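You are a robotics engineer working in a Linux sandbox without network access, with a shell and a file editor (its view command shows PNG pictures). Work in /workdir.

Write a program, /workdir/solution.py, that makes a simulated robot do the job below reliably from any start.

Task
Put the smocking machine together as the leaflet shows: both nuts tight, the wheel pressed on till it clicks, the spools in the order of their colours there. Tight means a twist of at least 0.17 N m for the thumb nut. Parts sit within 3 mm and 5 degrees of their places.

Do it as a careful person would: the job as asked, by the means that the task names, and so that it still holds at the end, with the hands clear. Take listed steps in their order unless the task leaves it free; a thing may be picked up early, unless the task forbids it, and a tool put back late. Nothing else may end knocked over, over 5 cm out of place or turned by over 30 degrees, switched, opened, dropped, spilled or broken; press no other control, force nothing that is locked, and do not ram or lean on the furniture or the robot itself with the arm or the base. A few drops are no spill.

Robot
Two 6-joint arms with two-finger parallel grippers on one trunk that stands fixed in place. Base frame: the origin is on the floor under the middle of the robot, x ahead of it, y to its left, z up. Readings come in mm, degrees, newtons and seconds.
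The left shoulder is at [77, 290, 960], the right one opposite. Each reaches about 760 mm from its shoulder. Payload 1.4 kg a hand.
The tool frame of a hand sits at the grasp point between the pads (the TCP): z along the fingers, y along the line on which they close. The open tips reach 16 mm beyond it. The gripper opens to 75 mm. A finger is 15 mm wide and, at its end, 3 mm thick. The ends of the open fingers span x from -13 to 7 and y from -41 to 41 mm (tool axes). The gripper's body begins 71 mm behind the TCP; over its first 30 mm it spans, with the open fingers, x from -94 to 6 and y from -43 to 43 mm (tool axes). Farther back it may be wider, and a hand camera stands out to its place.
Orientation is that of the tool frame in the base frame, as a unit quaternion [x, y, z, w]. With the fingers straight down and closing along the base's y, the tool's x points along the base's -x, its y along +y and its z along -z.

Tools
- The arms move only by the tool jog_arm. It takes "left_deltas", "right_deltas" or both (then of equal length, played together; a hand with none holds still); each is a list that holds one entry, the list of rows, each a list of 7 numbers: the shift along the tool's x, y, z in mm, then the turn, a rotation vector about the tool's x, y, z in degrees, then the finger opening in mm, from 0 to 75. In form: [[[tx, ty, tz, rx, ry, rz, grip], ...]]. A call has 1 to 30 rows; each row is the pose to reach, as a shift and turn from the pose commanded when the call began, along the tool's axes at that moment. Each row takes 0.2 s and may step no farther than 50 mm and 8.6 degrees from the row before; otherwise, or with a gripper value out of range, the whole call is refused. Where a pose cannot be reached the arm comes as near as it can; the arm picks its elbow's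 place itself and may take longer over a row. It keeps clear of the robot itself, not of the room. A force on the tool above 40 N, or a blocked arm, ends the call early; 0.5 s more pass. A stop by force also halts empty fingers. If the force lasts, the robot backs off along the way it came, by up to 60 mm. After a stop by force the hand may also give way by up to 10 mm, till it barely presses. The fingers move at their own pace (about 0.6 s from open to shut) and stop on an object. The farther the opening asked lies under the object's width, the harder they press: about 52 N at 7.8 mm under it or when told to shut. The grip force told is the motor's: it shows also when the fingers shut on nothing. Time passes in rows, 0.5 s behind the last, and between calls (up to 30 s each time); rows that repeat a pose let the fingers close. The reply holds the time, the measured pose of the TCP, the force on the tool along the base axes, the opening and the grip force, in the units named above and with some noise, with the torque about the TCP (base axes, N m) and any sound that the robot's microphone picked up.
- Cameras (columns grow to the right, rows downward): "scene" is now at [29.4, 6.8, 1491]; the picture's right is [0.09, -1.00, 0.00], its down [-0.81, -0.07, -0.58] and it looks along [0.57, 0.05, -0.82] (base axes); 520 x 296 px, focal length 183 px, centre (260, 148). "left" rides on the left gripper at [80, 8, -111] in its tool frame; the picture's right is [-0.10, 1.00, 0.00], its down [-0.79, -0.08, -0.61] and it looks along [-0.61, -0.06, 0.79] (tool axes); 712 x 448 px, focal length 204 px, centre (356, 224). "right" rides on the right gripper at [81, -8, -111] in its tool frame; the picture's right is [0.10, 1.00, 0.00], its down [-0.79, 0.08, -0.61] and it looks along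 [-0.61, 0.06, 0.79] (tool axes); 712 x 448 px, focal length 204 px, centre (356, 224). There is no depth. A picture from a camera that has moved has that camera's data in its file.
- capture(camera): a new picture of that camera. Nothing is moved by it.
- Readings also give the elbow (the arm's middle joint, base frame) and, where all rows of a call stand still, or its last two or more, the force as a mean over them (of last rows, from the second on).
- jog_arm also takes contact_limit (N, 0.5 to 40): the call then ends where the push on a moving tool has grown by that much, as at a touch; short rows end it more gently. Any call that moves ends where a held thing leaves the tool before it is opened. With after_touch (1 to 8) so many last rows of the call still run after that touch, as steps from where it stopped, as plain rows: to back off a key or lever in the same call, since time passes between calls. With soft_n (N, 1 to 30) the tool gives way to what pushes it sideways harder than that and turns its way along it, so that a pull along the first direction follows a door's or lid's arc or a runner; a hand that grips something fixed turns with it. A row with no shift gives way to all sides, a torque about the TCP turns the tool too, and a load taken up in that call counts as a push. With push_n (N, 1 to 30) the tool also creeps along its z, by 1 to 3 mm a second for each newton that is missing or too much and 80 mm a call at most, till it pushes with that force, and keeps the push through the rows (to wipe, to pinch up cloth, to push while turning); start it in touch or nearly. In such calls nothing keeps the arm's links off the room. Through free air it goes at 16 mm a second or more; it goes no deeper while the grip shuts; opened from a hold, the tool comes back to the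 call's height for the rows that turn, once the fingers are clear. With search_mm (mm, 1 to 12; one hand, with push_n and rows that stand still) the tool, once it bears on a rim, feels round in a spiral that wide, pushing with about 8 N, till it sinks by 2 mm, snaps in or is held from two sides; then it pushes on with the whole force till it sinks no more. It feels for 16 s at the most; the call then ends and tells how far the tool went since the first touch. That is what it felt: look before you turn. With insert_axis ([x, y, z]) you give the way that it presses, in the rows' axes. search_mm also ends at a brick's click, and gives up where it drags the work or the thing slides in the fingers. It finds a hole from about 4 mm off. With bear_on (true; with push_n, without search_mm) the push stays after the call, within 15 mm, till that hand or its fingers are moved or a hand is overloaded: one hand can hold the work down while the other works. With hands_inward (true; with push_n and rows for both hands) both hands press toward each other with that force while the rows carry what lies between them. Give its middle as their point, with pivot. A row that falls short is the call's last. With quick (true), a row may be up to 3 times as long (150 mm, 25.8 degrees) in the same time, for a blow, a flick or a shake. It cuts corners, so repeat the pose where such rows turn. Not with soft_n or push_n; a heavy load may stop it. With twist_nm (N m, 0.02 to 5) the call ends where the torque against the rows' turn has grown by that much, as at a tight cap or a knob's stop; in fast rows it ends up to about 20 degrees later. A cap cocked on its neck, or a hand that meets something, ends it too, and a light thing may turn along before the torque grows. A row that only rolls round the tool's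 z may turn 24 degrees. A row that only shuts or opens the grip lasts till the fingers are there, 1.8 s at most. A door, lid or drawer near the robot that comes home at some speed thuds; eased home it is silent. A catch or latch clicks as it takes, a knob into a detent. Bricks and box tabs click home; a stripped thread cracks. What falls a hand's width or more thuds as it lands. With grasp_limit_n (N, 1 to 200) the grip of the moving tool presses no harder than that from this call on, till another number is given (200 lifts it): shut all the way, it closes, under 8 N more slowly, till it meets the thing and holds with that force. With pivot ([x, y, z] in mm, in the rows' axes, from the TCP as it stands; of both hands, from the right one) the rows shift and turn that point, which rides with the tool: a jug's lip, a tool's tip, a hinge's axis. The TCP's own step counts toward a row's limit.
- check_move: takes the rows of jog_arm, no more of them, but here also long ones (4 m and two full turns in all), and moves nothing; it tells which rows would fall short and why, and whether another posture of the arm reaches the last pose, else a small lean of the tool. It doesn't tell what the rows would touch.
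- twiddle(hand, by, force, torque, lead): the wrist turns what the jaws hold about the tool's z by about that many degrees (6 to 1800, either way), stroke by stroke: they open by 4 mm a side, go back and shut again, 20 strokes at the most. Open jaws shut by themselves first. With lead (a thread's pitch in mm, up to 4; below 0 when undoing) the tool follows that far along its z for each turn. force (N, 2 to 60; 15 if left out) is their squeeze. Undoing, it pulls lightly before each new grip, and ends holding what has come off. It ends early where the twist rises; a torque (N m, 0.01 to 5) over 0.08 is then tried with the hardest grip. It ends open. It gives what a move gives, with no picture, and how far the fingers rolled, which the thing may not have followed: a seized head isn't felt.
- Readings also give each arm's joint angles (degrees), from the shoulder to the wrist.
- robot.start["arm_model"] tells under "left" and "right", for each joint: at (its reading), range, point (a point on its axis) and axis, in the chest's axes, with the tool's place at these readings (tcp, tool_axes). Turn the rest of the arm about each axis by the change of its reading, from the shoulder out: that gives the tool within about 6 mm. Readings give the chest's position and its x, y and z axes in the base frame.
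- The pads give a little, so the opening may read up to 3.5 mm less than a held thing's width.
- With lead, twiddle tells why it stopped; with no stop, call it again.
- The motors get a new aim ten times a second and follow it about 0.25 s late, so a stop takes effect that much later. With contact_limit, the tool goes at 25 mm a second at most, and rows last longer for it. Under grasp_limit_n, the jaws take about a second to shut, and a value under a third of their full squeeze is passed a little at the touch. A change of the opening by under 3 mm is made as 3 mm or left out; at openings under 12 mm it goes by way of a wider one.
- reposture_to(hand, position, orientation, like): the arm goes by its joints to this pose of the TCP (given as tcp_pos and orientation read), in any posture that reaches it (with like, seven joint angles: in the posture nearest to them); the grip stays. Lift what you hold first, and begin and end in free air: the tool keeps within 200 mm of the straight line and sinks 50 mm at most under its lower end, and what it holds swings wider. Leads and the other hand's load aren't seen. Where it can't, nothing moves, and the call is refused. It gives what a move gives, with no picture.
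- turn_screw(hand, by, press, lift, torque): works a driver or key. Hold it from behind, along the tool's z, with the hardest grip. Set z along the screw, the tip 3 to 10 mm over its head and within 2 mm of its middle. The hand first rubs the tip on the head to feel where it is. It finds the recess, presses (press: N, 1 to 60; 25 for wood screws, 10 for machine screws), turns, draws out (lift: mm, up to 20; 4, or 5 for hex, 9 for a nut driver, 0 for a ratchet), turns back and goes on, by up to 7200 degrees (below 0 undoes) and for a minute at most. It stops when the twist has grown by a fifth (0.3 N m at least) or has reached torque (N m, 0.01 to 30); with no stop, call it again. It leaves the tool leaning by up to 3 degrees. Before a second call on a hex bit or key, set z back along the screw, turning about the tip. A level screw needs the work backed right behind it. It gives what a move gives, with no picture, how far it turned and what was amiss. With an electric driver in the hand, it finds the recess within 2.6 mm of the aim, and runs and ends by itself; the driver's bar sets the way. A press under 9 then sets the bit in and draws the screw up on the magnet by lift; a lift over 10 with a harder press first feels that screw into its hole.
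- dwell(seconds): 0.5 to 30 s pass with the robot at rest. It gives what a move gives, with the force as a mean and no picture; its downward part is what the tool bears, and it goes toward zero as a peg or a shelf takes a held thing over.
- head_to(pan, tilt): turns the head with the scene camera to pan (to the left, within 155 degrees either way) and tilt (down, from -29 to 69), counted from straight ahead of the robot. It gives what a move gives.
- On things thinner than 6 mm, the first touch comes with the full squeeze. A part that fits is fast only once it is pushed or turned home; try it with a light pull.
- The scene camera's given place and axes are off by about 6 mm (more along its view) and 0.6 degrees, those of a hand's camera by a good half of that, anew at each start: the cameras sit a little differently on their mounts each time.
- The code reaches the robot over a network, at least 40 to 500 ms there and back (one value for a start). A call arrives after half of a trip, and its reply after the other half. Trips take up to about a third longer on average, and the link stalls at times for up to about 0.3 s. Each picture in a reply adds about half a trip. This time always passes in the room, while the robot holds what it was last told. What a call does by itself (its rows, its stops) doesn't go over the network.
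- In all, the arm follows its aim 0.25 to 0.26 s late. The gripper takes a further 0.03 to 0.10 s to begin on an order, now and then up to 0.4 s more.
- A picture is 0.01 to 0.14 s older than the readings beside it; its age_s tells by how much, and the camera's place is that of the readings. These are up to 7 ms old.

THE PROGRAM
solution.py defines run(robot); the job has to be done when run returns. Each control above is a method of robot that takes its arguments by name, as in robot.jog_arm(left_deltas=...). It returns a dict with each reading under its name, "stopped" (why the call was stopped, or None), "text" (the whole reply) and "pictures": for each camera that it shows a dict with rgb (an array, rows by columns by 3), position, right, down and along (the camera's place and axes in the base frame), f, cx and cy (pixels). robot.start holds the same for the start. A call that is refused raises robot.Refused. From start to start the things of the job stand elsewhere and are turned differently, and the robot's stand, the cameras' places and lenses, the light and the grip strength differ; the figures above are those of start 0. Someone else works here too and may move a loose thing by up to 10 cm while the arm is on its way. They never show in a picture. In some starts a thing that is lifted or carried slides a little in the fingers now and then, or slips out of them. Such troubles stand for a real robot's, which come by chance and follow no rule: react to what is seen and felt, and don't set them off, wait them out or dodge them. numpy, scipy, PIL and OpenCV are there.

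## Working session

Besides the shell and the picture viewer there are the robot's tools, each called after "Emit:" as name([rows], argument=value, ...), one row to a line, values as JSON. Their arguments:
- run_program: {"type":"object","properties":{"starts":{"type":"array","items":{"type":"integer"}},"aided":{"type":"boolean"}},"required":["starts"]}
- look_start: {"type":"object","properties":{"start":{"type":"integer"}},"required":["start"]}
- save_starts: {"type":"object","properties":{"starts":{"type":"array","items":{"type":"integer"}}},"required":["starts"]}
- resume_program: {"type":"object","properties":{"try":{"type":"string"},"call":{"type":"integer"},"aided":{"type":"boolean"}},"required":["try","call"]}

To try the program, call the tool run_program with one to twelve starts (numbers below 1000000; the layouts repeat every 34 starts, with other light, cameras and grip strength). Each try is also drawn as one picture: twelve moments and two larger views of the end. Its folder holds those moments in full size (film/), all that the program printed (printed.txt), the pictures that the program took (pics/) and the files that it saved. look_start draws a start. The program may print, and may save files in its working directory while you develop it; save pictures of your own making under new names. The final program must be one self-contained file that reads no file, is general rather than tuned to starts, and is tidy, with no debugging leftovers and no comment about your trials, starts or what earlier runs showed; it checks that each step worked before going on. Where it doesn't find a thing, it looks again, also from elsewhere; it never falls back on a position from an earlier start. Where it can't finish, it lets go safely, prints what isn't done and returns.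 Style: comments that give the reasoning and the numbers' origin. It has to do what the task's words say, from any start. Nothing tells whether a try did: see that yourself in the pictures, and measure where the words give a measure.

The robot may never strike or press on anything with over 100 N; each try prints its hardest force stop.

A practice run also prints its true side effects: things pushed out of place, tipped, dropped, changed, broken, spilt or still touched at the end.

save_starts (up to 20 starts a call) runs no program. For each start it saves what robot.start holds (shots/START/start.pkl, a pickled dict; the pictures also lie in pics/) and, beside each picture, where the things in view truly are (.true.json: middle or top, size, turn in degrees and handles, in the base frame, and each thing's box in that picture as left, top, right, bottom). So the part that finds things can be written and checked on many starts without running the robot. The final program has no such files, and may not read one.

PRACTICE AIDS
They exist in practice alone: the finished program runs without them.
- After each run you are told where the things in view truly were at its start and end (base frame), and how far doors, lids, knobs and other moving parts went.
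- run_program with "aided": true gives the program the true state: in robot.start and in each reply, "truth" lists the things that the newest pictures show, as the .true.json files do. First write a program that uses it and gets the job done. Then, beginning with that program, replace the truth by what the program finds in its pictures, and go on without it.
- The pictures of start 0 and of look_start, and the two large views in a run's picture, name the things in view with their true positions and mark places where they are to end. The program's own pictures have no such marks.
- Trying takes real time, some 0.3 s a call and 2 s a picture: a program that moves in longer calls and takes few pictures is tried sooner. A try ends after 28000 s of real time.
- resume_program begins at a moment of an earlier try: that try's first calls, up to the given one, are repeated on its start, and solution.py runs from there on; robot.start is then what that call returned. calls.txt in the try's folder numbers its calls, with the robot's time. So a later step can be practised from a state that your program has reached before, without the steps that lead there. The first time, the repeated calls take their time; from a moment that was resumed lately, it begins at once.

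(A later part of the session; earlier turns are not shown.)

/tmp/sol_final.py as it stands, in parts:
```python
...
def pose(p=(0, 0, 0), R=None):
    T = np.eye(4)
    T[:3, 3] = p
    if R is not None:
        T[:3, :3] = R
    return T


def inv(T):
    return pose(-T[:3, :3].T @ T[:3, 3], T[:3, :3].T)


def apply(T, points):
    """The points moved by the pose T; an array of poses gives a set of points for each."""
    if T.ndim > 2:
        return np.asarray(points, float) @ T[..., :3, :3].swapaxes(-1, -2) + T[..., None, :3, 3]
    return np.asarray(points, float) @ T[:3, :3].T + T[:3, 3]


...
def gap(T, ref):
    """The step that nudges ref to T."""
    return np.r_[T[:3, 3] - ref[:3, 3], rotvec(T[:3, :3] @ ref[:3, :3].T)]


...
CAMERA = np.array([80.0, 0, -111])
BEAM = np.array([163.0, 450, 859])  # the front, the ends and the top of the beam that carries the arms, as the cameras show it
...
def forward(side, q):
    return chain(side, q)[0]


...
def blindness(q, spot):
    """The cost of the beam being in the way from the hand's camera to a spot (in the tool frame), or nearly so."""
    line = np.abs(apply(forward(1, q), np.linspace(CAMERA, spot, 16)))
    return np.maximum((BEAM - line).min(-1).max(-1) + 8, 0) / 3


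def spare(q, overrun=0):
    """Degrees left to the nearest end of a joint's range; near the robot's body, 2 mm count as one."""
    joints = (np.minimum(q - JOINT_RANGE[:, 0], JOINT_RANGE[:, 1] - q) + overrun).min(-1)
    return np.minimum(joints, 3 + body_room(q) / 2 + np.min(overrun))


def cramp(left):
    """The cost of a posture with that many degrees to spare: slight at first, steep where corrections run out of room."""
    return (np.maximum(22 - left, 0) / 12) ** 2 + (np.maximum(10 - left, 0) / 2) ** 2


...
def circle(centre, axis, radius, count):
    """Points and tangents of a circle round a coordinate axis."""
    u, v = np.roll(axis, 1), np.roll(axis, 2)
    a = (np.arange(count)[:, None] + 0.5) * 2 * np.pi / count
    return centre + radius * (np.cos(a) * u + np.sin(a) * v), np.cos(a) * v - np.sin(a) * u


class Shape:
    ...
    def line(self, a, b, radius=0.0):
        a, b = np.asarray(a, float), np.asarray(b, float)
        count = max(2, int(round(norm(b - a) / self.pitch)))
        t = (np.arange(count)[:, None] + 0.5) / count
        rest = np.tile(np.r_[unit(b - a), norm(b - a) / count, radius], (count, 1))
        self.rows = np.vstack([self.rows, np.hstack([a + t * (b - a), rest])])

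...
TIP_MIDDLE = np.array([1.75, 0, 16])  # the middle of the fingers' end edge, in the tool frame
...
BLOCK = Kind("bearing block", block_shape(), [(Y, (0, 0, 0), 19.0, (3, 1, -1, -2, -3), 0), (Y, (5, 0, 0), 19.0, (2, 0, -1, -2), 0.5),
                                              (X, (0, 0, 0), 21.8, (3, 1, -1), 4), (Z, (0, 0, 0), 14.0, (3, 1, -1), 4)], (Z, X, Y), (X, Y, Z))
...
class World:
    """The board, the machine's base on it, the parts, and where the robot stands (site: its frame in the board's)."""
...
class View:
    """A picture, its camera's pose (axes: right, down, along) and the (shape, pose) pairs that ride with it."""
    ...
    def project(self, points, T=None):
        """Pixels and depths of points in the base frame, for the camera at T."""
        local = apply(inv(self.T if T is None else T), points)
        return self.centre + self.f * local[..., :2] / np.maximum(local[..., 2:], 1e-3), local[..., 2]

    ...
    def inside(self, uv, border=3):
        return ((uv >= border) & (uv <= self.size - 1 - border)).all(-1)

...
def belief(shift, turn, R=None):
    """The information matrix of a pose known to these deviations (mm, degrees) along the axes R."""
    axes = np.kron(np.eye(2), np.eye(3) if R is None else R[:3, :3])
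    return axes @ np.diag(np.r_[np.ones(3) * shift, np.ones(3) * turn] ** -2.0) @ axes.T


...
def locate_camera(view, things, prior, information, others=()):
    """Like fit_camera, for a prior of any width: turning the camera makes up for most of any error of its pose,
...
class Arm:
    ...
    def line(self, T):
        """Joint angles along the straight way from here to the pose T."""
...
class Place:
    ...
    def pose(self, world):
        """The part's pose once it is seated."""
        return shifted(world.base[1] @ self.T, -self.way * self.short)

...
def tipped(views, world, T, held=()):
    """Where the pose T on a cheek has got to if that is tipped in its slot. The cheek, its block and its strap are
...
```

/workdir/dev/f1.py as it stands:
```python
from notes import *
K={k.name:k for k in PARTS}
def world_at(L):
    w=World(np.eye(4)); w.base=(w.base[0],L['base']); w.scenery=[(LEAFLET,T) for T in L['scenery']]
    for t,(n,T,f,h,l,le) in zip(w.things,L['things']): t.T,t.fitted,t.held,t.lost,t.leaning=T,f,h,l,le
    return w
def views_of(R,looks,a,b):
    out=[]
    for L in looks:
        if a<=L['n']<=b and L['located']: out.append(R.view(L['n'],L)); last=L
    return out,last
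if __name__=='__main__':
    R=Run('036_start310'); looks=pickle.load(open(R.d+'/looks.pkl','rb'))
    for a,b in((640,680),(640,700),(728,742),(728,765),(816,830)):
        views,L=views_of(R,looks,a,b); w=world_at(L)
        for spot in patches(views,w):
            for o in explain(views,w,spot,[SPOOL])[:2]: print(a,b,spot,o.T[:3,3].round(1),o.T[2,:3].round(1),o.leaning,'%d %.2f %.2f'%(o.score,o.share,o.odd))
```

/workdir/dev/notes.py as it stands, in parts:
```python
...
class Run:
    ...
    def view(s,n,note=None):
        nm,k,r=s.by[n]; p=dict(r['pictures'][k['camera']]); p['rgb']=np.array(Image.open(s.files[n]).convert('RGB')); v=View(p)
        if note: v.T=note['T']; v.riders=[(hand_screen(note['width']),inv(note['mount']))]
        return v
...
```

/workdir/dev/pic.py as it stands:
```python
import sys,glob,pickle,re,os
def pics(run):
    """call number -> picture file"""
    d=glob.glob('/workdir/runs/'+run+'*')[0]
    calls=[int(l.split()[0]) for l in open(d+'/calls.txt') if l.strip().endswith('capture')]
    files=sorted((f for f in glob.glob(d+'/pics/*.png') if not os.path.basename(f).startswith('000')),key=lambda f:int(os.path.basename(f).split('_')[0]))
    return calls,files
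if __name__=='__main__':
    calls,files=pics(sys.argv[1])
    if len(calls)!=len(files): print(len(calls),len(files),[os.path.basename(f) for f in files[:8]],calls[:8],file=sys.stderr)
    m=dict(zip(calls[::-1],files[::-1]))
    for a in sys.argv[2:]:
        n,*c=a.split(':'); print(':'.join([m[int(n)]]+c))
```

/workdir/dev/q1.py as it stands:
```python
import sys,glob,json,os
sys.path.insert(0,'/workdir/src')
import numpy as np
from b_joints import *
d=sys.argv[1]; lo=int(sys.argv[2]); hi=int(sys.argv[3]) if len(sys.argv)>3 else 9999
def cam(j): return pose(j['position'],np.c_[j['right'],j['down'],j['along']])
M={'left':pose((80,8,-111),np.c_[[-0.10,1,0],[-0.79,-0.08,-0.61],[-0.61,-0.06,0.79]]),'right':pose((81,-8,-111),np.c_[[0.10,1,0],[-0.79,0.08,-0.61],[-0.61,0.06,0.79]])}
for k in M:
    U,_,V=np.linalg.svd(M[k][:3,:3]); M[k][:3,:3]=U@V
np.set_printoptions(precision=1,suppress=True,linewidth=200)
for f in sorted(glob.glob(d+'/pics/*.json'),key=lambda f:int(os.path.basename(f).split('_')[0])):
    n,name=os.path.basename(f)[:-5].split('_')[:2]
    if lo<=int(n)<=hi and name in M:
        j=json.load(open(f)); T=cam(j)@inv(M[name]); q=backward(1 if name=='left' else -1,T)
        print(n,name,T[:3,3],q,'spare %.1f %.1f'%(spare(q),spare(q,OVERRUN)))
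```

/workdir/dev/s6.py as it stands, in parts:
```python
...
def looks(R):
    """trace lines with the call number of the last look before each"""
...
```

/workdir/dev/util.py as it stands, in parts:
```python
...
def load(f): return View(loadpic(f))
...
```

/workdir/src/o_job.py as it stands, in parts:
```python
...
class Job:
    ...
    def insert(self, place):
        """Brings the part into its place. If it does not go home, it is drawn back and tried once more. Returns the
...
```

```bash
cd /workdir/dev; export OMP_NUM_THREADS=1; cat notes.py; cat > t9.py <<'EOF'
from f1 import *
import re
np.set_printoptions(precision=1,suppress=True,linewidth=200)
def go(run,a,b):
    R=Run(run); looks=pickle.load(open(R.d+'/looks.pkl','rb')); log,notes=pickle.load(open(R.d+'/log.pkl','rb'))
    rep={n:q for n,_,_,q in log}
    for N in notes:
        if a<=N['n']<=b and N['kind']=='bearing block':
            L=next(l for l in looks if l['n']==N['n']); w=world_at(L); v=R.view(L['n'],L)
            held=v.T@inv(N['mount'])@N['gripped']
            side=np.sign(held[1,3]); top=pose(apply(w.base[1],(25,85*side,820)))
            if abs(held[2,3]-828)>6: continue
            t=tipped([v],w,top,[(BLOCK.shape,held)])
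            tr=rep[N['n']].get('truth') or []
            ch=min([x for x in tr if x['name']=='slotted cheek'],key=lambda x:abs(x['centre'][1]-N['B'][1]-85*side))
            bl=min([x for x in tr if x['name']=='bearing block'],key=lambda x:abs(x['centre'][2]-828))
            print(N['n'],'free' if N['free'] else 'PUSH','block',held[:3,3]-top[:3,3],'cheek top seen',t[:3,3]-top[:3,3],'| true block',np.array(bl['centre'])-N['B']-top[:3,3],'cheek mid',np.array(ch['centre'])-N['B']-top[:3,3],ch['tilt'])
if __name__=='__main__': go(sys.argv[1],int(sys.argv[2]),int(sys.argv[3]))
EOF
python t9.py 036_start328 240 312
```

```text
import sys,pickle,glob,re,os,json
sys.path.insert(0,'/workdir/src'); sys.path.insert(0,'/workdir/dev')
os.chdir('/tmp')
from o_job import *
from pic import pics
from PIL import Image
NAMES={'cheek':'slotted cheek','spool':'gathering spool'}
class Run:
    def __init__(s,run):
        s.d=glob.glob('/workdir/runs/'+run)[0]; s.log,s.notes=pickle.load(open(s.d+'/log.pkl','rb')); s.by={n:(nm,k,r) for n,nm,k,r in s.log}
        calls,files=pics(run); s.files=dict(zip(calls[::-1],files[::-1]))
    def view(s,n,note=None):
        nm,k,r=s.by[n]; p=dict(r['pictures'][k['camera']]); p['rgb']=np.array(Image.open(s.files[n]).convert('RGB')); v=View(p)
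        if note: v.T=note['T']; v.riders=[(hand_screen(note['width']),inv(note['mount']))]
        return v
    def truth(s,note,name=None):
        name=name or note['kind']; L=[t for t in s.by[note['n']][2].get('truth') or [] if t['name']==NAMES.get(name,name)]
        p=(note['T']@inv(note['mount'])@note['gripped'])[:3,3]
        return min((np.array(t['centre'])-note['B'] for t in L),key=lambda c:norm(c-p)) if L else None
245 free block [0.6 1.1 9.2] cheek top seen [ 0.3 -0.4  0. ] | true block [0.9 1.2 9. ] cheek mid [ -0.1   0.2 -25. ] 0
247 PUSH block [ 1.1 -3.6  6.5] cheek top seen [ 1.  -5.1 -0.2] | true block [ 1.9 -3.8  7. ] cheek mid [  0.9  -2.8 -24. ] 5
250 free block [-0.5  1.6 10.2] cheek top seen [ 0.1  0.1 -0.2] | true block [-0.1  1.2 10. ] cheek mid [  0.9   0.2 -25. ] 0
252 PUSH block [ 1.1 -3.6  6.4] cheek top seen [-1.2 -4.8  1.4] | true block [ 1.9 -3.8  7. ] cheek mid [  0.9  -2.8 -24. ] 5
255 free block [-2.1  3.5  8.5] cheek top seen [0.6 0.3 0.1] | true block [-1.1  3.2  9. ] cheek mid [  0.9   0.2 -25. ] 0
257 PUSH block [-0.2 -2.3  6.6] cheek top seen [ 1.6 -4.8 -0.3] | true block [-0.1 -2.8  7. ] cheek mid [  0.9  -2.8 -24. ] 4
260 free block [-3.1  3.5 10.1] cheek top seen [ 1.1  0.2 -0.2] | true block [-2.1  3.2 10. ] cheek mid [  0.9   0.2 -25. ] 0
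262 PUSH block [-1.1 -2.   6.6] cheek top seen [ 1.4 -4.9 -0.3] | true block [-0.1 -1.8  7. ] cheek mid [  0.9  -2.8 -24. ] 4
266 free block [0.1 3.6 9.5] cheek top seen [0.8 0.7 0.1] | true block [ 0.9  3.2 10. ] cheek mid [  0.9   0.2 -25. ] 0
268 PUSH block [ 0.9 -1.1  6.6] cheek top seen [ 1.5 -4.6 -0.2] | true block [ 1.9 -0.8  7. ] cheek mid [  0.9  -2.8 -24. ] 5
271 free block [-0.6  5.9 11. ] cheek top seen [ 0.1  0.4 -0. ] | true block [-0.1  6.2 11. ] cheek mid [  0.9   0.2 -25. ] 0
273 PUSH block [2.8 0.5 6.8] cheek top seen [ 1.2 -3.4 -0.1] | true block [3.9 0.2 7. ] cheek mid [  0.9  -1.8 -24. ] 3
275 free block [-1.1  3.9  9.5] cheek top seen [ 1.1  0.2 -0.1] | true block [-0.1  4.2 10. ] cheek mid [  0.9   0.2 -25. ] 0
277 PUSH block [-0.5 -1.8  6.7] cheek top seen [ 0.6 -4.5 -0.2] | true block [-0.1 -1.8  7. ] cheek mid [  0.9  -2.8 -24. ] 5
280 free block [-5.3  4.5  9.9] cheek top seen [ 1.1  0.5 -0.1] | true block [-4.1  4.2 10. ] cheek mid [  0.9   0.2 -25. ] 0
282 PUSH block [-0.9 -1.2  6.7] cheek top seen [ 1.2 -3.3 -0.1] | true block [-0.1 -1.8  7. ] cheek mid [  0.9  -1.8 -24. ] 3
284 free block [ 0.3  4.5 10.1] cheek top seen [ 1.   0.3 -0.1] | true block [ 0.9  4.2 10. ] cheek mid [  0.9   0.2 -25. ] 0
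286 PUSH block [3.3 0.9 6.5] cheek top seen [ 1.4 -2.3 -0.2] | true block [3.9 0.2 7. ] cheek mid [  0.9  -0.8 -24. ] 2
296 free block [-0.4 -0.4  9.1] cheek top seen [ 0.8  0.1 -0.1] | true block [ 0.9 -0.8  9. ] cheek mid [  0.9   0.2 -25. ] 0
```

```bash
cd /workdir; export OMP_NUM_THREADS=1; python dev/q1.py runs/037_start345 470 700 | awk '{print}' | cut -c1-120
```

```text
472 left [433.2  92.9 868.9] [ 33.8  48.9  61.1  73.9  90.5 -50.1] spare 11.1 16.1
475 left [431.6  92.1 861.1] [ 34.   49.   62.7  72.3  90.6 -49.9] spare 12.7 17.7
477 left [432.   93.5 857.2] [ 34.   49.2  63.3  71.5  91.  -49.6] spare 13.5 18.5
479 left [434.9  89.4 861.9] [ 34.1  50.   60.7  73.   90.8 -49.7] spare 12.0 17.0
481 left [433.5  89.8 849.6] [ 34.   50.3  62.9  70.7  90.4 -49.8] spare 14.3 19.3
483 left [434.1  91.6 850.4] [ 33.9  49.5  64.2  69.8  90.6 -50.1] spare 15.2 20.2
485 left [433.2  90.4 841.1] [ 33.8  50.5  64.4  68.9  89.9 -50.1] spare 16.1 21.1
487 left [433.3  91.  840.1] [ 33.9  50.2  65.2  68.3  90.3 -50.1] spare 16.7 21.7
490 left [432.5  91.4 856.2] [ 33.9  49.2  63.3  71.1  90.3 -50.1] spare 13.9 18.9
493 right [ 356.2 -155.2  789.8] [ 26.5  28.2 114.6  29.6  88.  -10.6] spare 55.4 59.2
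495 right [ 356.3 -156.3  782.5] [ 26.3  29.  115.3  27.8  88.  -10.6] spare 54.7 57.7
499 right [ 357.  -156.1  769.5] [ 26.2  30.6 116.6  24.3  87.8 -10.6] spare 52.5 55.5
502 right [ 357.  -156.5  775.6] [ 26.1  29.6 116.5  25.4  87.8 -10.6] spare 53.2 56.2
504 right [450.1 -85.9 870.7] [ 30.1  44.   67.5  63.4  82.5 -46.8] spare 21.6 26.6
506 right [449.8 -84.7 861.6] [ 30.2  44.   69.7  60.9  82.4 -46.9] spare 24.1 29.1
508 right [450.5 -85.1 856.5] [ 30.1  44.4  70.1  60.   82.5 -46.8] spare 25.0 30.0
510 right [450.2 -85.4 856.1] [ 30.1  44.2  70.6  59.7  82.5 -46.8] spare 25.3 30.3
513 right [450.8 -86.9 877. ] [ 29.9  43.3  67.4  63.8  82.5 -46.9] spare 21.2 26.2
516 right [451.9 -89.9 876.5] [ 28.   41.4  70.5  64.3  75.7 -68.6] spare 20.7 25.7
518 right [451.2 -89.1 857.9] [ 28.2  42.3  73.3  60.7  75.8 -68.5] spare 24.3 29.3
524 right [450.3 -89.2 857.3] [ 28.2  42.3  73.4  60.7  75.7 -68.4] spare 24.3 29.3
527 right [450.9 -90.  857.2] [ 28.1  42.1  73.8  60.3  75.7 -68.4] spare 24.7 29.7
530 right [448.6 -89.3 856.8] [ 28.3  42.2  73.6  60.9  75.6 -68.6] spare 24.1 29.1
534 right [451.2 -89.2 856.1] [ 28.2  42.5  73.3  60.5  76.  -68.5] spare 24.5 29.5
538 right [451.4 -89.8 856.5] [ 28.1  42.2  73.7  60.3  75.7 -68.7] spare 24.7 29.7
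542 right [450.5 -90.8 855.7] [ 28.1  42.   74.4  59.9  75.9 -68.6] spare 25.1 30.1
547 right [450.9 -89.7 854.3] [ 28.2  42.3  74.1  59.9  75.9 -68.6] spare 25.1 30.1
551 right [450.9 -90.4 854.7] [ 28.   42.2  74.2  59.9  75.7 -68.8] spare 25.1 30.1
554 right [450.3 -90.1 853.6] [ 28.1  42.3  74.3  59.8  75.8 -68.6] spare 25.2 30.2
557 right [450.7 -89.9 853.1] [ 28.2  42.4  74.2  59.7  75.9 -68.3] spare 25.3 30.3
560 right [450.5 -89.4 853.4] [ 28.2  42.5  74.   59.9  75.8 -68.4] spare 25.1 30.1
564 right [450.7 -89.4 852.5] [ 28.1  42.7  73.9  59.9  75.7 -68.6] spare 25.1 30.1
568 right [449.7 -89.9 852.2] [ 28.2  42.4  74.5  59.6  75.9 -68.4] spare 25.4 30.4
572 right [450.3 -89.7 852.1] [ 28.2  42.4  74.4  59.5  75.8 -68.6] spare 25.5 30.5
576 right [450.3 -89.9 851.1] [ 28.2  42.6  74.3  59.6  75.9 -68.4] spare 25.4 30.4
580 right [450.3 -89.9 852.4] [ 28.2  42.6  74.   60.   75.9 -68.5] spare 25.0 30.0
585 right [450.5 -89.8 851.8] [ 28.2  42.4  74.6  59.3  75.9 -68.4] spare 25.7 30.7
589 right [450.6 -90.4 852. ] [ 28.1  42.6  74.1  59.8  75.9 -68.7] spare 25.2 30.2
593 right [451.7 -89.6 851.2] [ 28.1  42.6  74.4  59.2  75.8 -68.6] spare 25.8 30.8
597 right [451.3 -90.6 850.4] [ 28.1  42.7  74.2  59.6  75.9 -69.5] spare 25.4 30.4
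605 left [397.7  66.2 872.2] [35.  42.7 70.2 65.5 89.7 -3.9] spare 19.5 24.5
607 left [348.9  27.9 871.7] [42.9 39.5 75.9 63.2 90.1  3.9] spare 21.8 26.8
610 right [349.9 -25.  875.2] [43.5 37.2 78.5 60.2 90.   0. ] spare 24.8 29.8
613 right [403.4 -83.8 874.4] [32.  39.  75.8 61.5 90.5  4. ] spare 23.5 28.5
616 left [226.7  -9.9 792.7] [56.8 43.5 90.5 53.8 87.7 32.7] spare 20.9 23.9
619 left [226.7  -9.6 785.6] [56.7 44.1 91.1 52.4 87.7 32.7] spare 20.9 23.9
623 left [226.5 -11.6 772.7] [56.9 45.8 91.4 50.3 87.8 32.9] spare 15.7 18.7
626 left [226.7 -11.4 779.2] [56.9 44.9 91.3 51.1 87.8 32.9] spare 18.8 21.8
630 left [449.7  95.6 867.9] [ 35.2  40.6  76.   65.4  94.9 -99.2] spare 16.8 20.8
633 left [447.9  99.  858.8] [ 35.   40.8  77.9  63.7  95.1 -98.7] spare 17.3 21.3
635 left [447.5  98.7 856.4] [ 35.1  40.8  78.5  63.   95.2 -98.4] spare 17.6 21.6
638 left [449.1  97.7 859.5] [ 35.   41.1  77.2  64.   94.9 -98.9] spare 17.1 21.1
640 left [449.6  96.7 856.3] [ 35.   41.5  77.3  63.5  94.7 -98.7] spare 17.3 21.3
642 left [450.9  96.7 860.5] [ 35.   41.2  76.8  64.   95.  -99. ] spare 17.0 21.0
645 left [450.1  97.6 856.2] [ 34.9  41.3  77.6  63.2  94.9 -98.8] spare 17.2 21.2
647 left [451.2  99.3 860.8] [ 34.7  41.1  77.   64.1  95.1 -99.1] spare 16.9 20.9
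649 left [450.6  98.9 853.8] [ 34.7  41.5  77.8  63.   94.7 -99.1] spare 16.9 20.9
651 left [449.1  97.6 853.3] [ 34.9  41.3  78.2  62.7  94.6 -99.1] spare 16.9 20.9
654 left [449.1  97.6 874.3] [ 34.9  39.9  75.7  66.4  94.6 -99.1] spare 16.9 20.9
658 left [454.   87.2 872.2] [ 30.1  41.2  71.9  63.2 108.9  75.2] spare 21.8 26.8
660 left [454.2  89.  855.4] [ 29.9  41.6  75.2  59.1 108.9  74.6] spare 25.9 30.9
664 left [453.3  88.3 854.2] [ 30.2  41.9  74.9  59.5 109.2  74.9] spare 25.5 30.5
669 left [453.   88.4 854. ] [ 30.1  41.8  75.2  59.3 109.1  74.8] spare 25.7 30.7
674 left [453.8  87.5 853.6] [ 30.2  42.1  74.7  59.5 109.2  75. ] spare 25.5 30.5
678 left [453.6  88.3 852.7] [ 30.2  42.2  74.8  59.4 109.2  74.9] spare 25.6 30.6
681 left [453.7  87.6 852.6] [ 30.2  42.2  74.7  59.4 109.1  74.8] spare 25.6 30.6
685 left [453.5  88.1 852.2] [ 30.2  42.2  74.8  59.4 109.2  75. ] spare 25.6 30.6
691 left [453.   87.8 851.9] [ 30.2  42.   75.2  59.  109.1  74.8] spare 26.0 31.0
699 left [453.9  89.  850.5] [ 30.   42.3  75.   59.2 109.1  75.1] spare 25.8 30.8
```

```bash
cd /workdir; export OMP_NUM_THREADS=1; python dev/q1.py runs/037_start345 372 470 | cut -c1-110; cat v.py
```

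```text
374 right [350.9 -19.  875. ] [43.6 38.  77.2 60.4 89.4  1.2] spare 24.6 29.6
376 right [402.7 -82.3 873.2] [32.2 39.2 75.7 61.4 90.6  4.8] spare 23.6 28.6
379 left [452.8 139.2 871.3] [21.7 36.3 80.6 52.1 88.2 -1.6] spare 32.9 37.9
382 left [370.2  78.3 875.6] [35.8 35.4 81.7 61.2 89.6 -3.3] spare 23.8 28.8
384 left [451.1  38.7 867.6] [33.3 48.  61.5 59.5 87.5 -4.9] spare 23.5 30.5
386 left [244.6 287.3 784.2] [ -0.3   8.6 145.8  24.8  93.   30.6] spare 15.9 18.9
388 left [239.2 283.5 774.3] [  0.7   9.8 148.   21.3  93.   31.5] spare 10.0 13.0
393 left [237.4 285.  768.4] [  0.3  10.7 149.   19.2  93.   31.5] spare 6.8 9.8
396 left [391.4  66.4 873.4] [35.5 41.7 71.8 65.3 89.7 -3.6] spare 19.7 24.7
398 left [349.   27.3 872.9] [43.  39.  76.3 62.8 90.2  4.2] spare 22.2 27.2
402 right [348.7 -19.8 875.6] [43.6 37.7 77.5 60.6 89.   1.3] spare 24.4 29.4
404 right [403.  -82.5 875. ] [32.2 39.  75.6 61.6 90.7  4.7] spare 23.4 28.4
407 left [287.8 325.3 873.9] [ -5.7  13.4 116.6  58.3  91.1   0.6] spare 26.7 31.7
409 left [207.8 292.8 875.9] [ -9.4   4.3 131.   62.4  85.9  26.3] spare 15.4 18.4
411 left [273.7 204.  873.9] [ 24.8  14.5 115.2  58.7  91.1   1.1] spare 26.3 31.3
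413 left [218.2 275.4 785.2] [  1.8   8.1 147.6  28.4  91.5  32.9] spare 12.9 15.9
416 left [403.2  68.4 874.5] [34.4 44.  67.6 67.3 89.9 -4. ] spare 17.7 22.7
418 left [344.9  29.  874.9] [44.2 38.1 77.4 62.9 89.1 -9.4] spare 22.1 27.1
421 right [350.  -18.9 875.9] [43.5 37.9 77.1 60.6 88.9  1. ] spare 24.4 29.4
423 right [403.5 -82.9 873.8] [32.  39.1 75.7 61.4 90.6  4.8] spare 23.6 28.6
426 left [219.7 277.2 785.5] [  1.    8.4 147.2  28.5  91.1  31.9] spare 13.7 16.7
428 left [389.4  64.3 875.5] [35.7 41.6 71.5 65.8 89.6 -3.1] spare 19.2 24.2
430 left [348.4  27.1 872.5] [43.1 39.3 76.1 63.1 90.4  4.2] spare 21.9 26.9
434 right [349.9 -18.4 874.5] [43.6 38.2 77.  60.6 89.   1.2] spare 24.4 29.4
436 right [403.8 -81.1 873.4] [32.2 39.3 75.4 61.3 90.5  4.6] spare 23.7 28.7
439 left [226.1 277.4 784.6] [  1.    9.4 146.   28.3  91.3  32.1] spare 16.7 19.7
441 left [218.6 275.2 776.6] [  1.7  10.6 147.8  26.   91.3  33. ] spare 13.2 16.2
444 left [407.5  61.8 877.1] [34.6 44.  66.7 66.6 89.2 -4.8] spare 18.4 23.4
446 left [348.8  26.8 872.9] [43.1 38.9 76.4 62.6 90.3  4.1] spare 22.4 27.4
450 right [349.6 -18.7 874.4] [43.6 38.1 77.1 60.6 88.9  1.1] spare 24.4 29.4
452 right [402.6 -81.7 872.8] [32.2 39.1 75.9 61.1 90.4  4.7] spare 23.9 28.9
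455 left [294.4 325.8 873.4] [ -5.6  14.9 114.9  58.7  91.1   0.5] spare 26.3 31.3
457 left [210.3 306.  874.7] [-17.8   3.4 132.2  61.5  84.3  32.7] spare 17.5 20.5
459 left [279.7 207.2 873.6] [ 23.7  15.8 113.8  59.3  91.1  -0.1] spare 25.7 30.7
461 left [226.8 281.5 786.4] [ 17.3   8.7 146.8  29.   90.9 -41.8] spare 7.9 10.9
463 left [227.6 282.3 778.4] [ 17.1  10.6 147.3  26.5  90.9 -42.1] spare 8.3 11.3
466 left [227.2 282.9 768. ] [ 16.9  12.9 148.2  23.   90.9 -42. ] spare 8.1 11.1
469 left [227.9 283.4 774.7] [ 16.6  11.2 147.8  25.   90.9 -42. ] spare 8.4 11.4
import sys,cv2,numpy as np
# v.py out scale file[:x0,y0,x1,y1] ...   (hand pictures are shown upright)
out=sys.argv[1]; sc=float(sys.argv[2]); ims=[]
cols=None
for a in sys.argv[3:]:
    if a.startswith('c='): cols=int(a[2:]); continue
    f,*c=a.split(':')
    im=cv2.imread(f)
    if im.shape[1]==712: im=im[::-1,::-1]
    if c:
        x0,y0,x1,y1=map(int,c[0].split(',')); im=im[y0:y1,x0:x1]
    ims.append(cv2.resize(im,None,fx=sc,fy=sc,interpolation=cv2.INTER_CUBIC))
cols=cols or (1 if len(ims)==1 else 2)
H=max(i.shape[0] for i in ims);W=max(i.shape[1] for i in ims)
R=-(-len(ims)//cols); M=np.zeros((R*H,cols*W,3),np.uint8)
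for k,i in enumerate(ims): M[k//cols*H:k//cols*H+i.shape[0],k%cols*W:k%cols*W+i.shape[1]]=i
cv2.imwrite(out,M)
```

```bash
cd /workdir/runs/037_start345/pics; python /workdir/v.py /tmp/a.png 1.3 c=3 386_left.png:200,40,540,330 388_left.png:200,40,540,330 393_left.png:200,40,540,330 409_left.png:200,40,540,330 413_left.png:200,40,540,330 426_left.png:200,40,540,330 439_left.png:200,40,540,330 441_left.png:200,40,540,330 461_left.png:200,40,540,330
```

```text
(no output)
```

View /tmp/a.png

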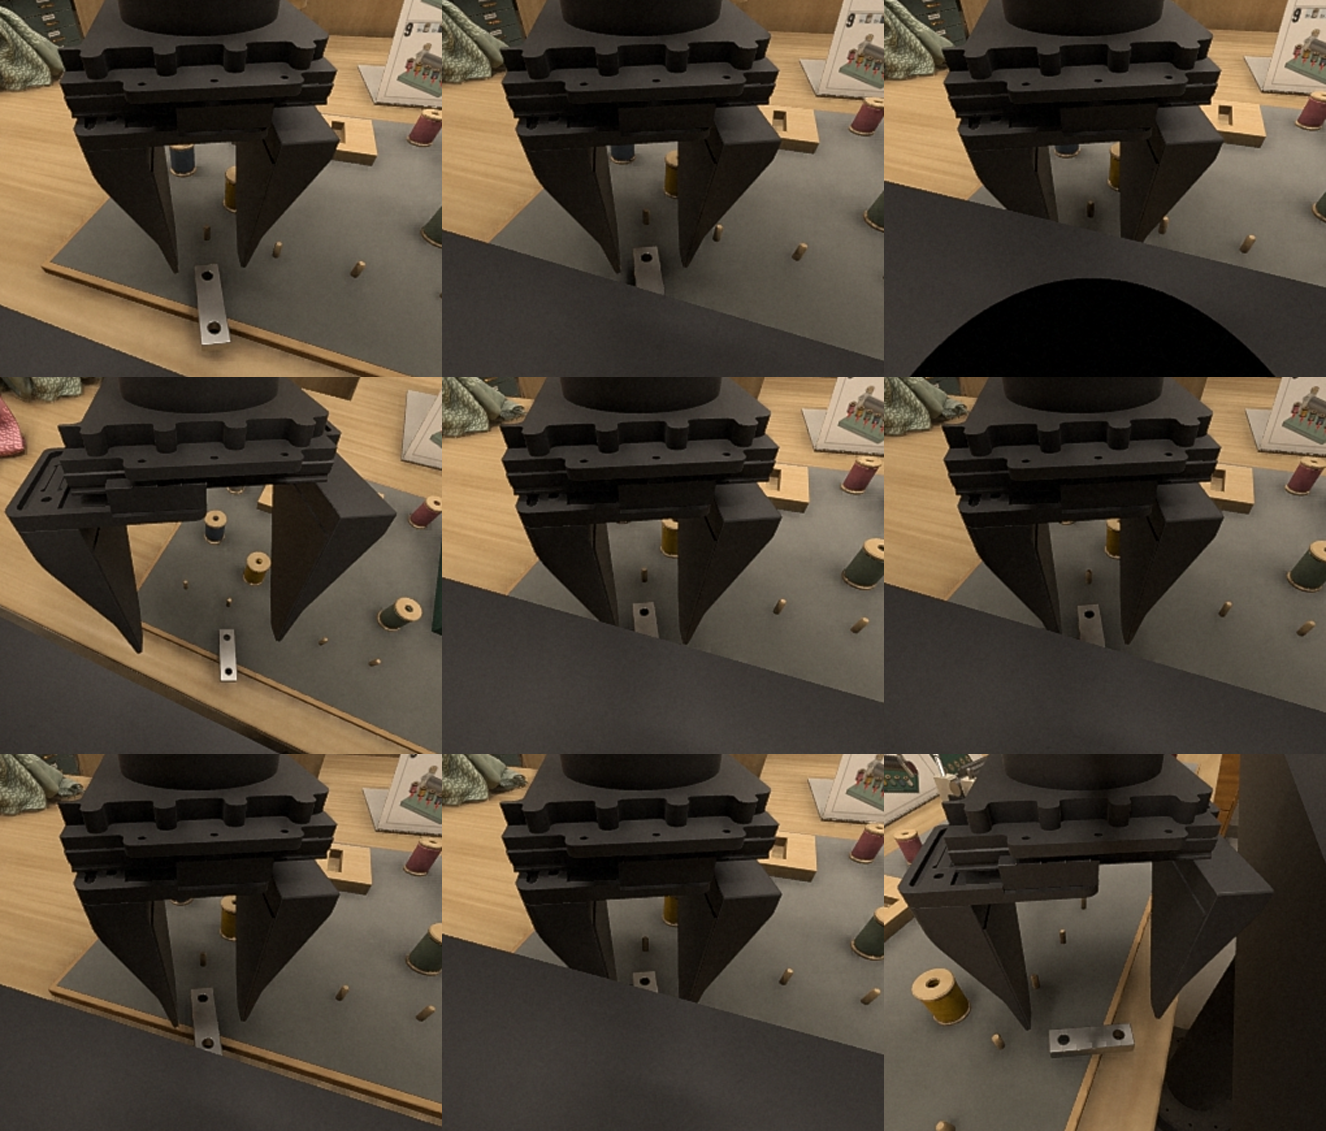

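```bash
cd /workdir; export OMP_NUM_THREADS=1; cat > /tmp/b1.py <<'EOF'
import sys; sys.path.insert(0,'/workdir/src')
from o_job import *
for n,q in {386:[-0.3,8.6,145.8,24.8,93,30.6],388:[0.7,9.8,148,21.3,93,31.5],393:[0.3,10.7,149,19.2,93,31.5],413:[1.8,8.1,147.6,28.4,91.5,32.9],439:[1,9.4,146,28.3,91.3,32.1],441:[1.7,10.6,147.8,26,91.3,33],466:[16.9,12.9,148.2,23,90.9,-42]}.items():
    q=np.array(q); line=np.abs(apply(forward(1,q),np.linspace(CAMERA,TIP_MIDDLE,16)))
    print(n,'depth %.1f'%(BEAM-line).min(-1).max(),'cost %.1f'%blindness(q,TIP_MIDDLE),'cramp %.1f'%cramp(spare(q)),line[0].round(),line[-1].round())
EOF
python /tmp/b1.py; python dev/q1.py runs/037_start341 520 720 | cut -c1-110
```

```text
386 depth -21.1 cost 0.0 cramp 0.3 [175. 240. 892.] [244. 287. 768.]
388 depth -14.5 cost 0.0 cramp 1.0 [169. 237. 882.] [238. 283. 758.]
393 depth -8.6 cost 0.0 cramp 4.0 [167. 238. 876.] [236. 285. 752.]
413 depth -9.8 cost 0.0 cramp 0.6 [157. 231. 899.] [215. 275. 769.]
439 depth -14.0 cost 0.0 cramp 0.2 [165. 234. 899.] [224. 277. 769.]
441 depth -7.2 cost 0.3 cramp 0.5 [159. 231. 891.] [216. 275. 761.]
466 depth -30.4 cost 0.0 cramp 2.2 [193. 347. 884.] [226. 285. 752.]
533 left [435.1  73.3 870.7] [32.  37.1 79.5 50.  93.4  3.7] spare 35.0 40.0
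535 left [386.   37.4 870.3] [39.6 32.6 86.8 47.1 91.  -3.3] spare 37.9 42.9
538 right [400.1 -11.1 869.6] [40.5 47.5 61.9 64.8 89.1 -4.7] spare 20.2 25.2
540 right [450.4 -74.7 869.3] [ 31.1  49.3  58.8  66.8  89.2 -14.6] spare 18.2 23.2
544 right [ 258.8 -283.6  786.6] [ -9.   14.2 140.8  26.1  74.2   2.7] spare 17.9 20.9
547 right [ 261.4 -283.3  779.9] [ -9.3  18.5 138.1  27.4  72.7  -0.7] spare 17.8 20.8
551 right [ 261.8 -276.   765.7] [ -7.5  20.7 139.8  22.1  72.7   1. ] spare 11.4 14.4
554 right [ 261.6 -276.3  771.6] [ -7.6  19.3 139.7  23.6  72.7   1. ] spare 13.4 16.4
559 left [438.3  74.  869.2] [31.8 37.8 78.7 50.1 93.5  4. ] spare 34.9 39.9
561 left [403.5  22.  870.7] [40.1 49.2 59.  68.4 92.1 -2.9] spare 16.6 21.6
564 right [398.4 -10.  875.7] [40.7 46.4 62.6 64.6 89.1 -4.6] spare 20.4 25.4
566 right [450.3 -75.3 875.5] [ 31.1  48.2  59.5  66.5  89.3 -14.4] spare 18.5 23.5
568 right [ 321.4 -195.3  872.1] [ 21.   19.9 107.1  57.   90.1   5.5] spare 28.0 33.0
570 right [ 241.5 -248.8  872.4] [ 16.1  11.3 122.1  61.   90.5   0.4] spare 24.0 29.0
572 right [ 321.8 -318.1  871.2] [ -2.5  16.9 111.6  56.2  91.5  -3. ] spare 28.8 33.8
576 left [316.2  53.9 871.2] [45.  28.3 93.7 54.6 93.   2.4] spare 30.4 35.4
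578 left [465.4  64.9 869.5] [30.8 45.1 66.2 55.6 92.8  3.1] spare 28.2 34.4
580 left [486.7 242.4 870.6] [ 8.9 46.  64.8 65.9 92.1 -4. ] spare 19.1 24.1
582 left [467.6 427.9 869.7] [-16.4  34.8  83.5  48.4  92.7   0.7] spare 36.6 41.6
584 left [339.4 437.9 873.8] [-23.3  28.2  95.4  63.   93.8  -6.3] spare 22.0 27.0
586 left [336.6 236.5 872.9] [ 14.3  22.8 103.6  60.3  92.7   1.4] spare 24.7 29.7
589 right [325.5 -98.2 873.8] [38.6 30.2 91.5 62.1 90.9 -6.8] spare 22.9 27.9
591 right [ 339.8 -321.8  872.3] [ -2.9  20.1 106.9  57.4  91.7  -3.4] spare 27.6 32.6
593 right [ 496.2 -319.5  871.6] [-1.9 45.7 64.7 64.5 91.  -2.2] spare 20.5 25.5
595 right [ 465.2 -125.2  874.5] [23.6 35.3 81.8 47.2 88.9 -6.7] spare 37.8 42.8
598 right [ 260.1 -268.9  794.7] [ 13.2   1.2 149.5  26.2  80.7 -77.7] spare 17.8 20.8
600 right [ 257.4 -267.5  784.2] [ 13.9   4.  150.   24.3  80.7 -80.3] spare 14.9 17.9
604 right [ 258.1 -266.3  768.7] [ 14.1   7.7 151.5  18.9  80.5 -81.6] spare 14.1 17.1
607 right [ 258.  -266.5  775.2] [ 14.    5.9 151.1  21.   80.5 -81.7] spare 14.0 17.0
610 right [ 429.2 -247.5  786.9] [  9.3  33.9 105.7  30.4  87.4 -20.8] spare 54.6 59.6
614 right [ 428.7 -248.6  800.2] [  9.1  32.2 105.   32.9  87.3 -20.9] spare 52.1 57.1
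618 right [ 420.5 -232.5  797. ] [ 33.   38.4 116.1  26.3 129.4 -87.4] spare 28.6 32.6
620 right [ 420.  -232.   789.6] [ 33.2  40.9 114.   27.9 129.8 -84.5] spare 31.5 35.5
623 right [ 422.  -232.3  772. ] [ 33.1  43.4 115.5  22.  130.1 -86.8] spare 29.2 33.2
626 right [ 420.5 -233.2  776.8] [ 33.1  42.4 116.   22.7 130.2 -86.8] spare 29.2 33.2
630 right [488.6  87.9 873.5] [ 51.   46.5  77.2  12.9 130.8  35. ] spare 39.2 49.2
633 right [487.5  91.2 866.1] [ 51.3  47.3  77.6  11.5 130.7  35.5] spare 39.6 49.3
635 right [488.3  92.2 860.6] [ 51.4  48.   77.9  10.3 130.9  35.2] spare 39.9 49.1
637 right [488.8  92.2 859.1] [ 51.3  48.2  77.9  10.1 130.6  35.1] spare 39.9 49.4
641 left [436.8  73.5 871. ] [31.9 37.3 79.  50.2 93.4  4. ] spare 34.8 39.8
643 left [387.8  37.6 870. ] [39.3 32.9 86.4 47.2 90.8 -3.4] spare 37.8 42.8
646 right [393.2  -9.1 866. ] [41.  46.3 64.9 62.8 88.7 -4. ] spare 22.2 27.2
648 right [444.7 -73.8 865.9] [ 31.4  48.8  60.6  66.1  88.9 -14.1] spare 18.9 23.9
651 left [502.3  84.5 874.5] [ 30.1  49.6  57.6  65.  116.   70. ] spare 19.6 25.0
653 left [503.4  83.4 855.8] [ 30.3  50.7  59.9  61.8 116.3  70.2] spare 21.9 28.2
658 left [502.6  82.8 856.8] [ 30.4  50.2  60.5  61.3 116.2  70.1] spare 22.5 28.7
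663 left [502.9  82.8 856.3] [ 30.4  50.6  59.9  61.8 116.3  70.4] spare 21.9 28.2
667 left [503.   83.2 856.1] [ 30.4  50.2  60.8  61.  116.4  70. ] spare 22.8 29.0
671 left [503.4  83.3 855.2] [ 30.3  50.3  60.9  60.8 116.4  70.1] spare 22.9 29.2
674 left [503.2  82.5 855.1] [ 30.4  50.4  60.6  61.  116.3  70.1] spare 22.6 29.0
677 left [502.9  83.  854.7] [ 30.4  50.4  60.8  60.9 116.3  70.1] spare 22.8 29.1
681 left [504.   82.1 853.9] [ 30.4  50.8  60.3  61.1 116.5  70.4] spare 22.3 28.9
684 left [503.3  82.8 854.2] [ 30.4  50.6  60.6  61.1 116.5  70.5] spare 22.6 28.9
687 left [503.5  83.1 853.1] [ 30.3  50.8  60.4  61.1 116.3  70.2] spare 22.4 28.9
690 left [504.1  82.6 853.8] [ 30.4  50.7  60.4  60.9 116.5  70.3] spare 22.4 29.1
696 left [502.5  84.4 855.1] [ 30.4  50.5  60.5  61.5 116.6  70.4] spare 22.5 28.5
701 left [502.3  83.3 853.9] [ 30.4  50.3  61.   60.9 116.3  70.3] spare 23.0 29.1
707 left [502.   83.7 851.8] [ 30.4  50.3  61.7  60.2 116.5  70.1] spare 23.7 29.8
711 left [502.4  83.7 851.8] [ 30.3  50.4  61.5  60.3 116.3  70. ] spare 23.5 29.7
714 left [502.6  84.3 851.8] [ 30.3  50.2  61.7  60.1 116.3  70. ] spare 23.7 29.9
718 left [502.6  83.1 851.3] [ 30.4  50.5  61.3  60.3 116.4  70.1] spare 23.3 29.7
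```

```bash
cd /workdir; export OMP_NUM_THREADS=1; cat > /tmp/b2.py <<'EOF'
import sys,json; sys.path.insert(0,'/workdir/src')
from o_job import *
from PIL import Image
np.set_printoptions(precision=1,suppress=True,linewidth=200)
d='/workdir/runs/037_start345/pics/'; B=pose((410,0,0)); w=World(inv(B))
def view(n):
    j=json.load(open(d+'%d_left.json'%n)); j['rgb']=np.array(Image.open(d+'%d_left.png'%n).convert('RGB')); return View(j)
v=view(409); f=locate_camera(v,[w.board],inv(B)@v.told,belief(12,3)); print(f.share,gap(B@f.T,v.told)); corr=inv(v.told)@B@f.T
ims=[]
for n in(386,388,413,439,441):
    v=view(n)
    f=locate_camera(v,[w.board],inv(B)@v.told@corr,belief(4,1)); v.T=f.T
    print(n,'%.2f'%f.share,v.told[:3,3],(B@f.T)[:3,3])
    uv=v.project(np.c_[np.full(400,163-410),np.linspace(150,350,400),np.full(400,859)])[0]; im=v.rgb.copy()
    for u in uv[v.inside(uv)]: cv2.circle(im,tuple(int(x) for x in u),0,(255,255,0),-1)
    ims.append(im[::-1,::-1,::-1])
cv2.imwrite('/tmp/a.png',np.vstack([np.hstack(ims[:2]),np.hstack(ims[2:4])]))
EOF
python /tmp/b2.py; grep -n "blindness\|CAMERA" src/*.py
```

```text
0.4028230935263125 [  2.5 -19.1  11.9  -5.4  -0.9  -6.2]
386 0.42 [170.5 247.3 892.3] [168.4 217.2 899. ]
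388 0.48 [164.6 243.7 882.1] [156.6 216.  892.7]
413 0.45 [153.4 237.8 900. ] [149.1 227.1 903. ]
439 0.46 [160.8 240.3 899.3] [160.3 224.9 907.5]
441 0.23 [154.7 237.6 891.9] [151.5 210.4 898.8]
src/b_joints.py:11:CAMERA = np.array([80.0, 0, -111])
src/b_joints.py:88:def blindness(q, spot):
src/b_joints.py:90:    line = np.abs(apply(forward(1, q), np.linspace(CAMERA, spot, 16)))
src/i_plan.py:45:            strain = cramp(left) + blindness(q[0], TIP_MIDDLE) + self.care * (np.maximum(70 - q[0, :, 2], 0) / 40) ** 2
src/n_search.py:22:        cost = ((tilt - tilts[1]) / 20) ** 2 + (q[5] / 50) ** 2 + (max(25 - spare(q), 0) / 10) ** 2 + blindness(q, apply(inv(tool), spot))
```

View /tmp/a.png

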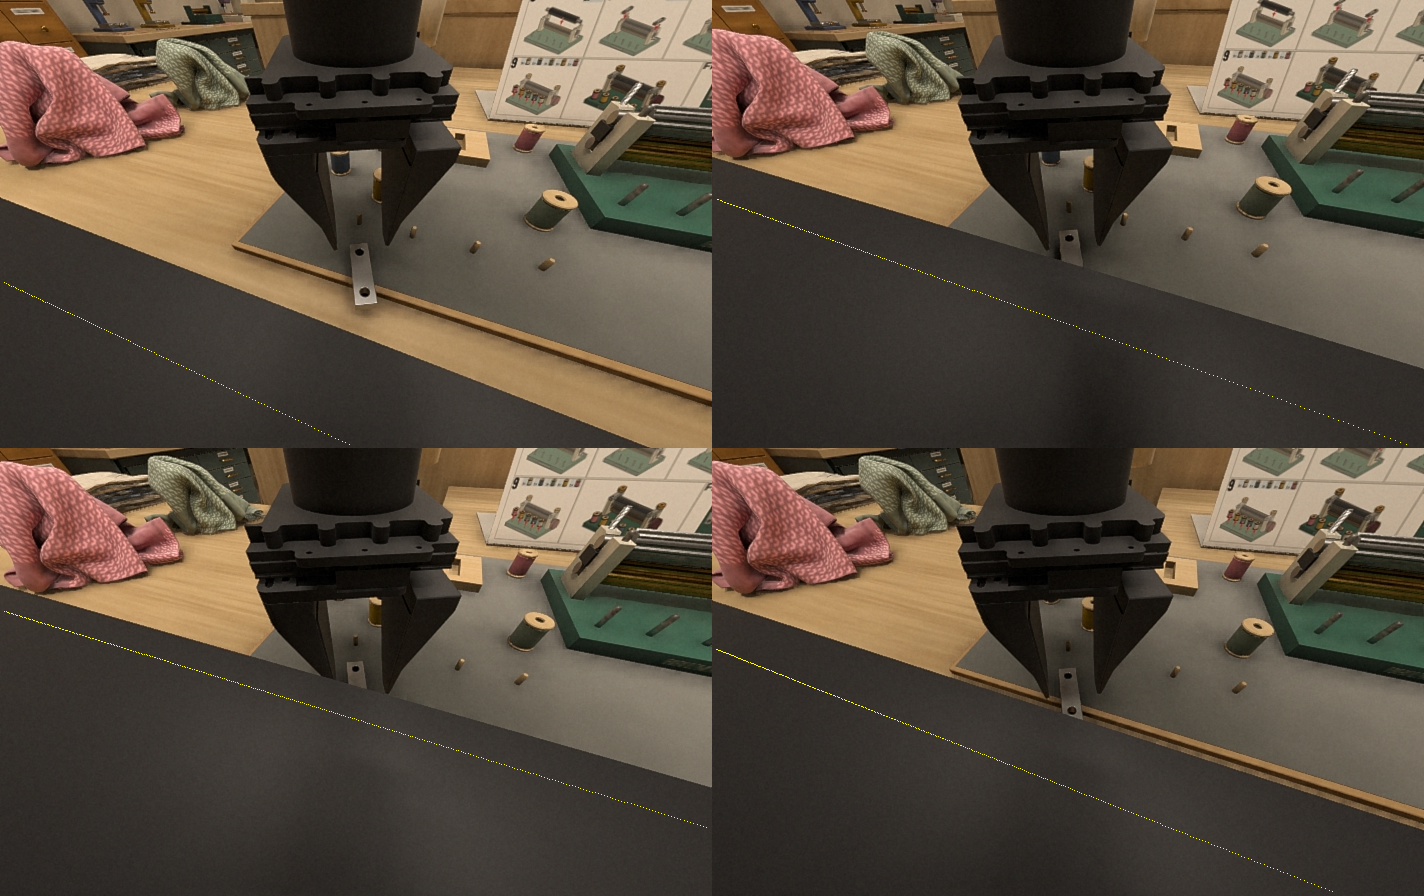

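```bash
cd /workdir/dev; export OMP_NUM_THREADS=1; cat > b3.py <<'EOF'
from f1 import *
np.set_printoptions(precision=1,suppress=True,linewidth=200)
ims=[]
for d in sorted(glob.glob('/workdir/runs/03[456]_start*')):
    if not os.path.exists(d+'/looks.pkl'): continue
    looks=pickle.load(open(d+'/looks.pkl','rb'))
    c=[L for L in looks if L['B'] is not None and L['located'] and (L['T'][:3,3]+L['B'])[0]<178 and L['T'][2,3]<910 and abs((L['T'][:3,3]+L['B'])[1])<400]
    if not c: continue
    R=Run(os.path.basename(d)); L=min(c,key=lambda L:L['T'][0,3]+L['T'][2,3])
    v=R.view(L['n'],L); p=L['T'][:3,3]+L['B']; print(d[-12:],L['n'],L['arm'],p,v.told[:3,3])
    im=v.rgb.copy()
    for (x,z),col in(((163,859),(255,255,0)),((168,864),(255,0,0))):
        uv,dep=v.project(np.c_[np.full(600,x),np.linspace(p[1]-100,p[1]+100,600),np.full(600,z)]-L['B'])
        for u in uv[v.inside(uv)&(dep>3)]: cv2.circle(im,tuple(int(x) for x in u),1,col,-1)
    ims.append(cv2.resize(im[::-1,::-1,::-1],None,fx=.6,fy=.6,interpolation=cv2.INTER_AREA))
ims=(ims+[ims[0]*0]*9)[:9]
cv2.imwrite('/tmp/a.png',np.vstack([np.hstack(ims[k:k+3]) for k in(0,3,6)]))
EOF
python b3.py
```

```text
035_start277 250 left [129.2 246.3 894.3] [152.4 238.8 898.7]
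036_start307 444 right [ 171.9 -258.3  867.2] [ 169.7 -257.7  867.5]
036_start314 469 left [ 161.9 -278.7  876.2] [ 151.9 -286.3  895.3]
036_start316 310 right [157.8  -8.2 892.3] [161.   -7.8 896.8]
036_start323 411 left [164.2 159.9 890.6] [172.1 156.6 893.6]
```

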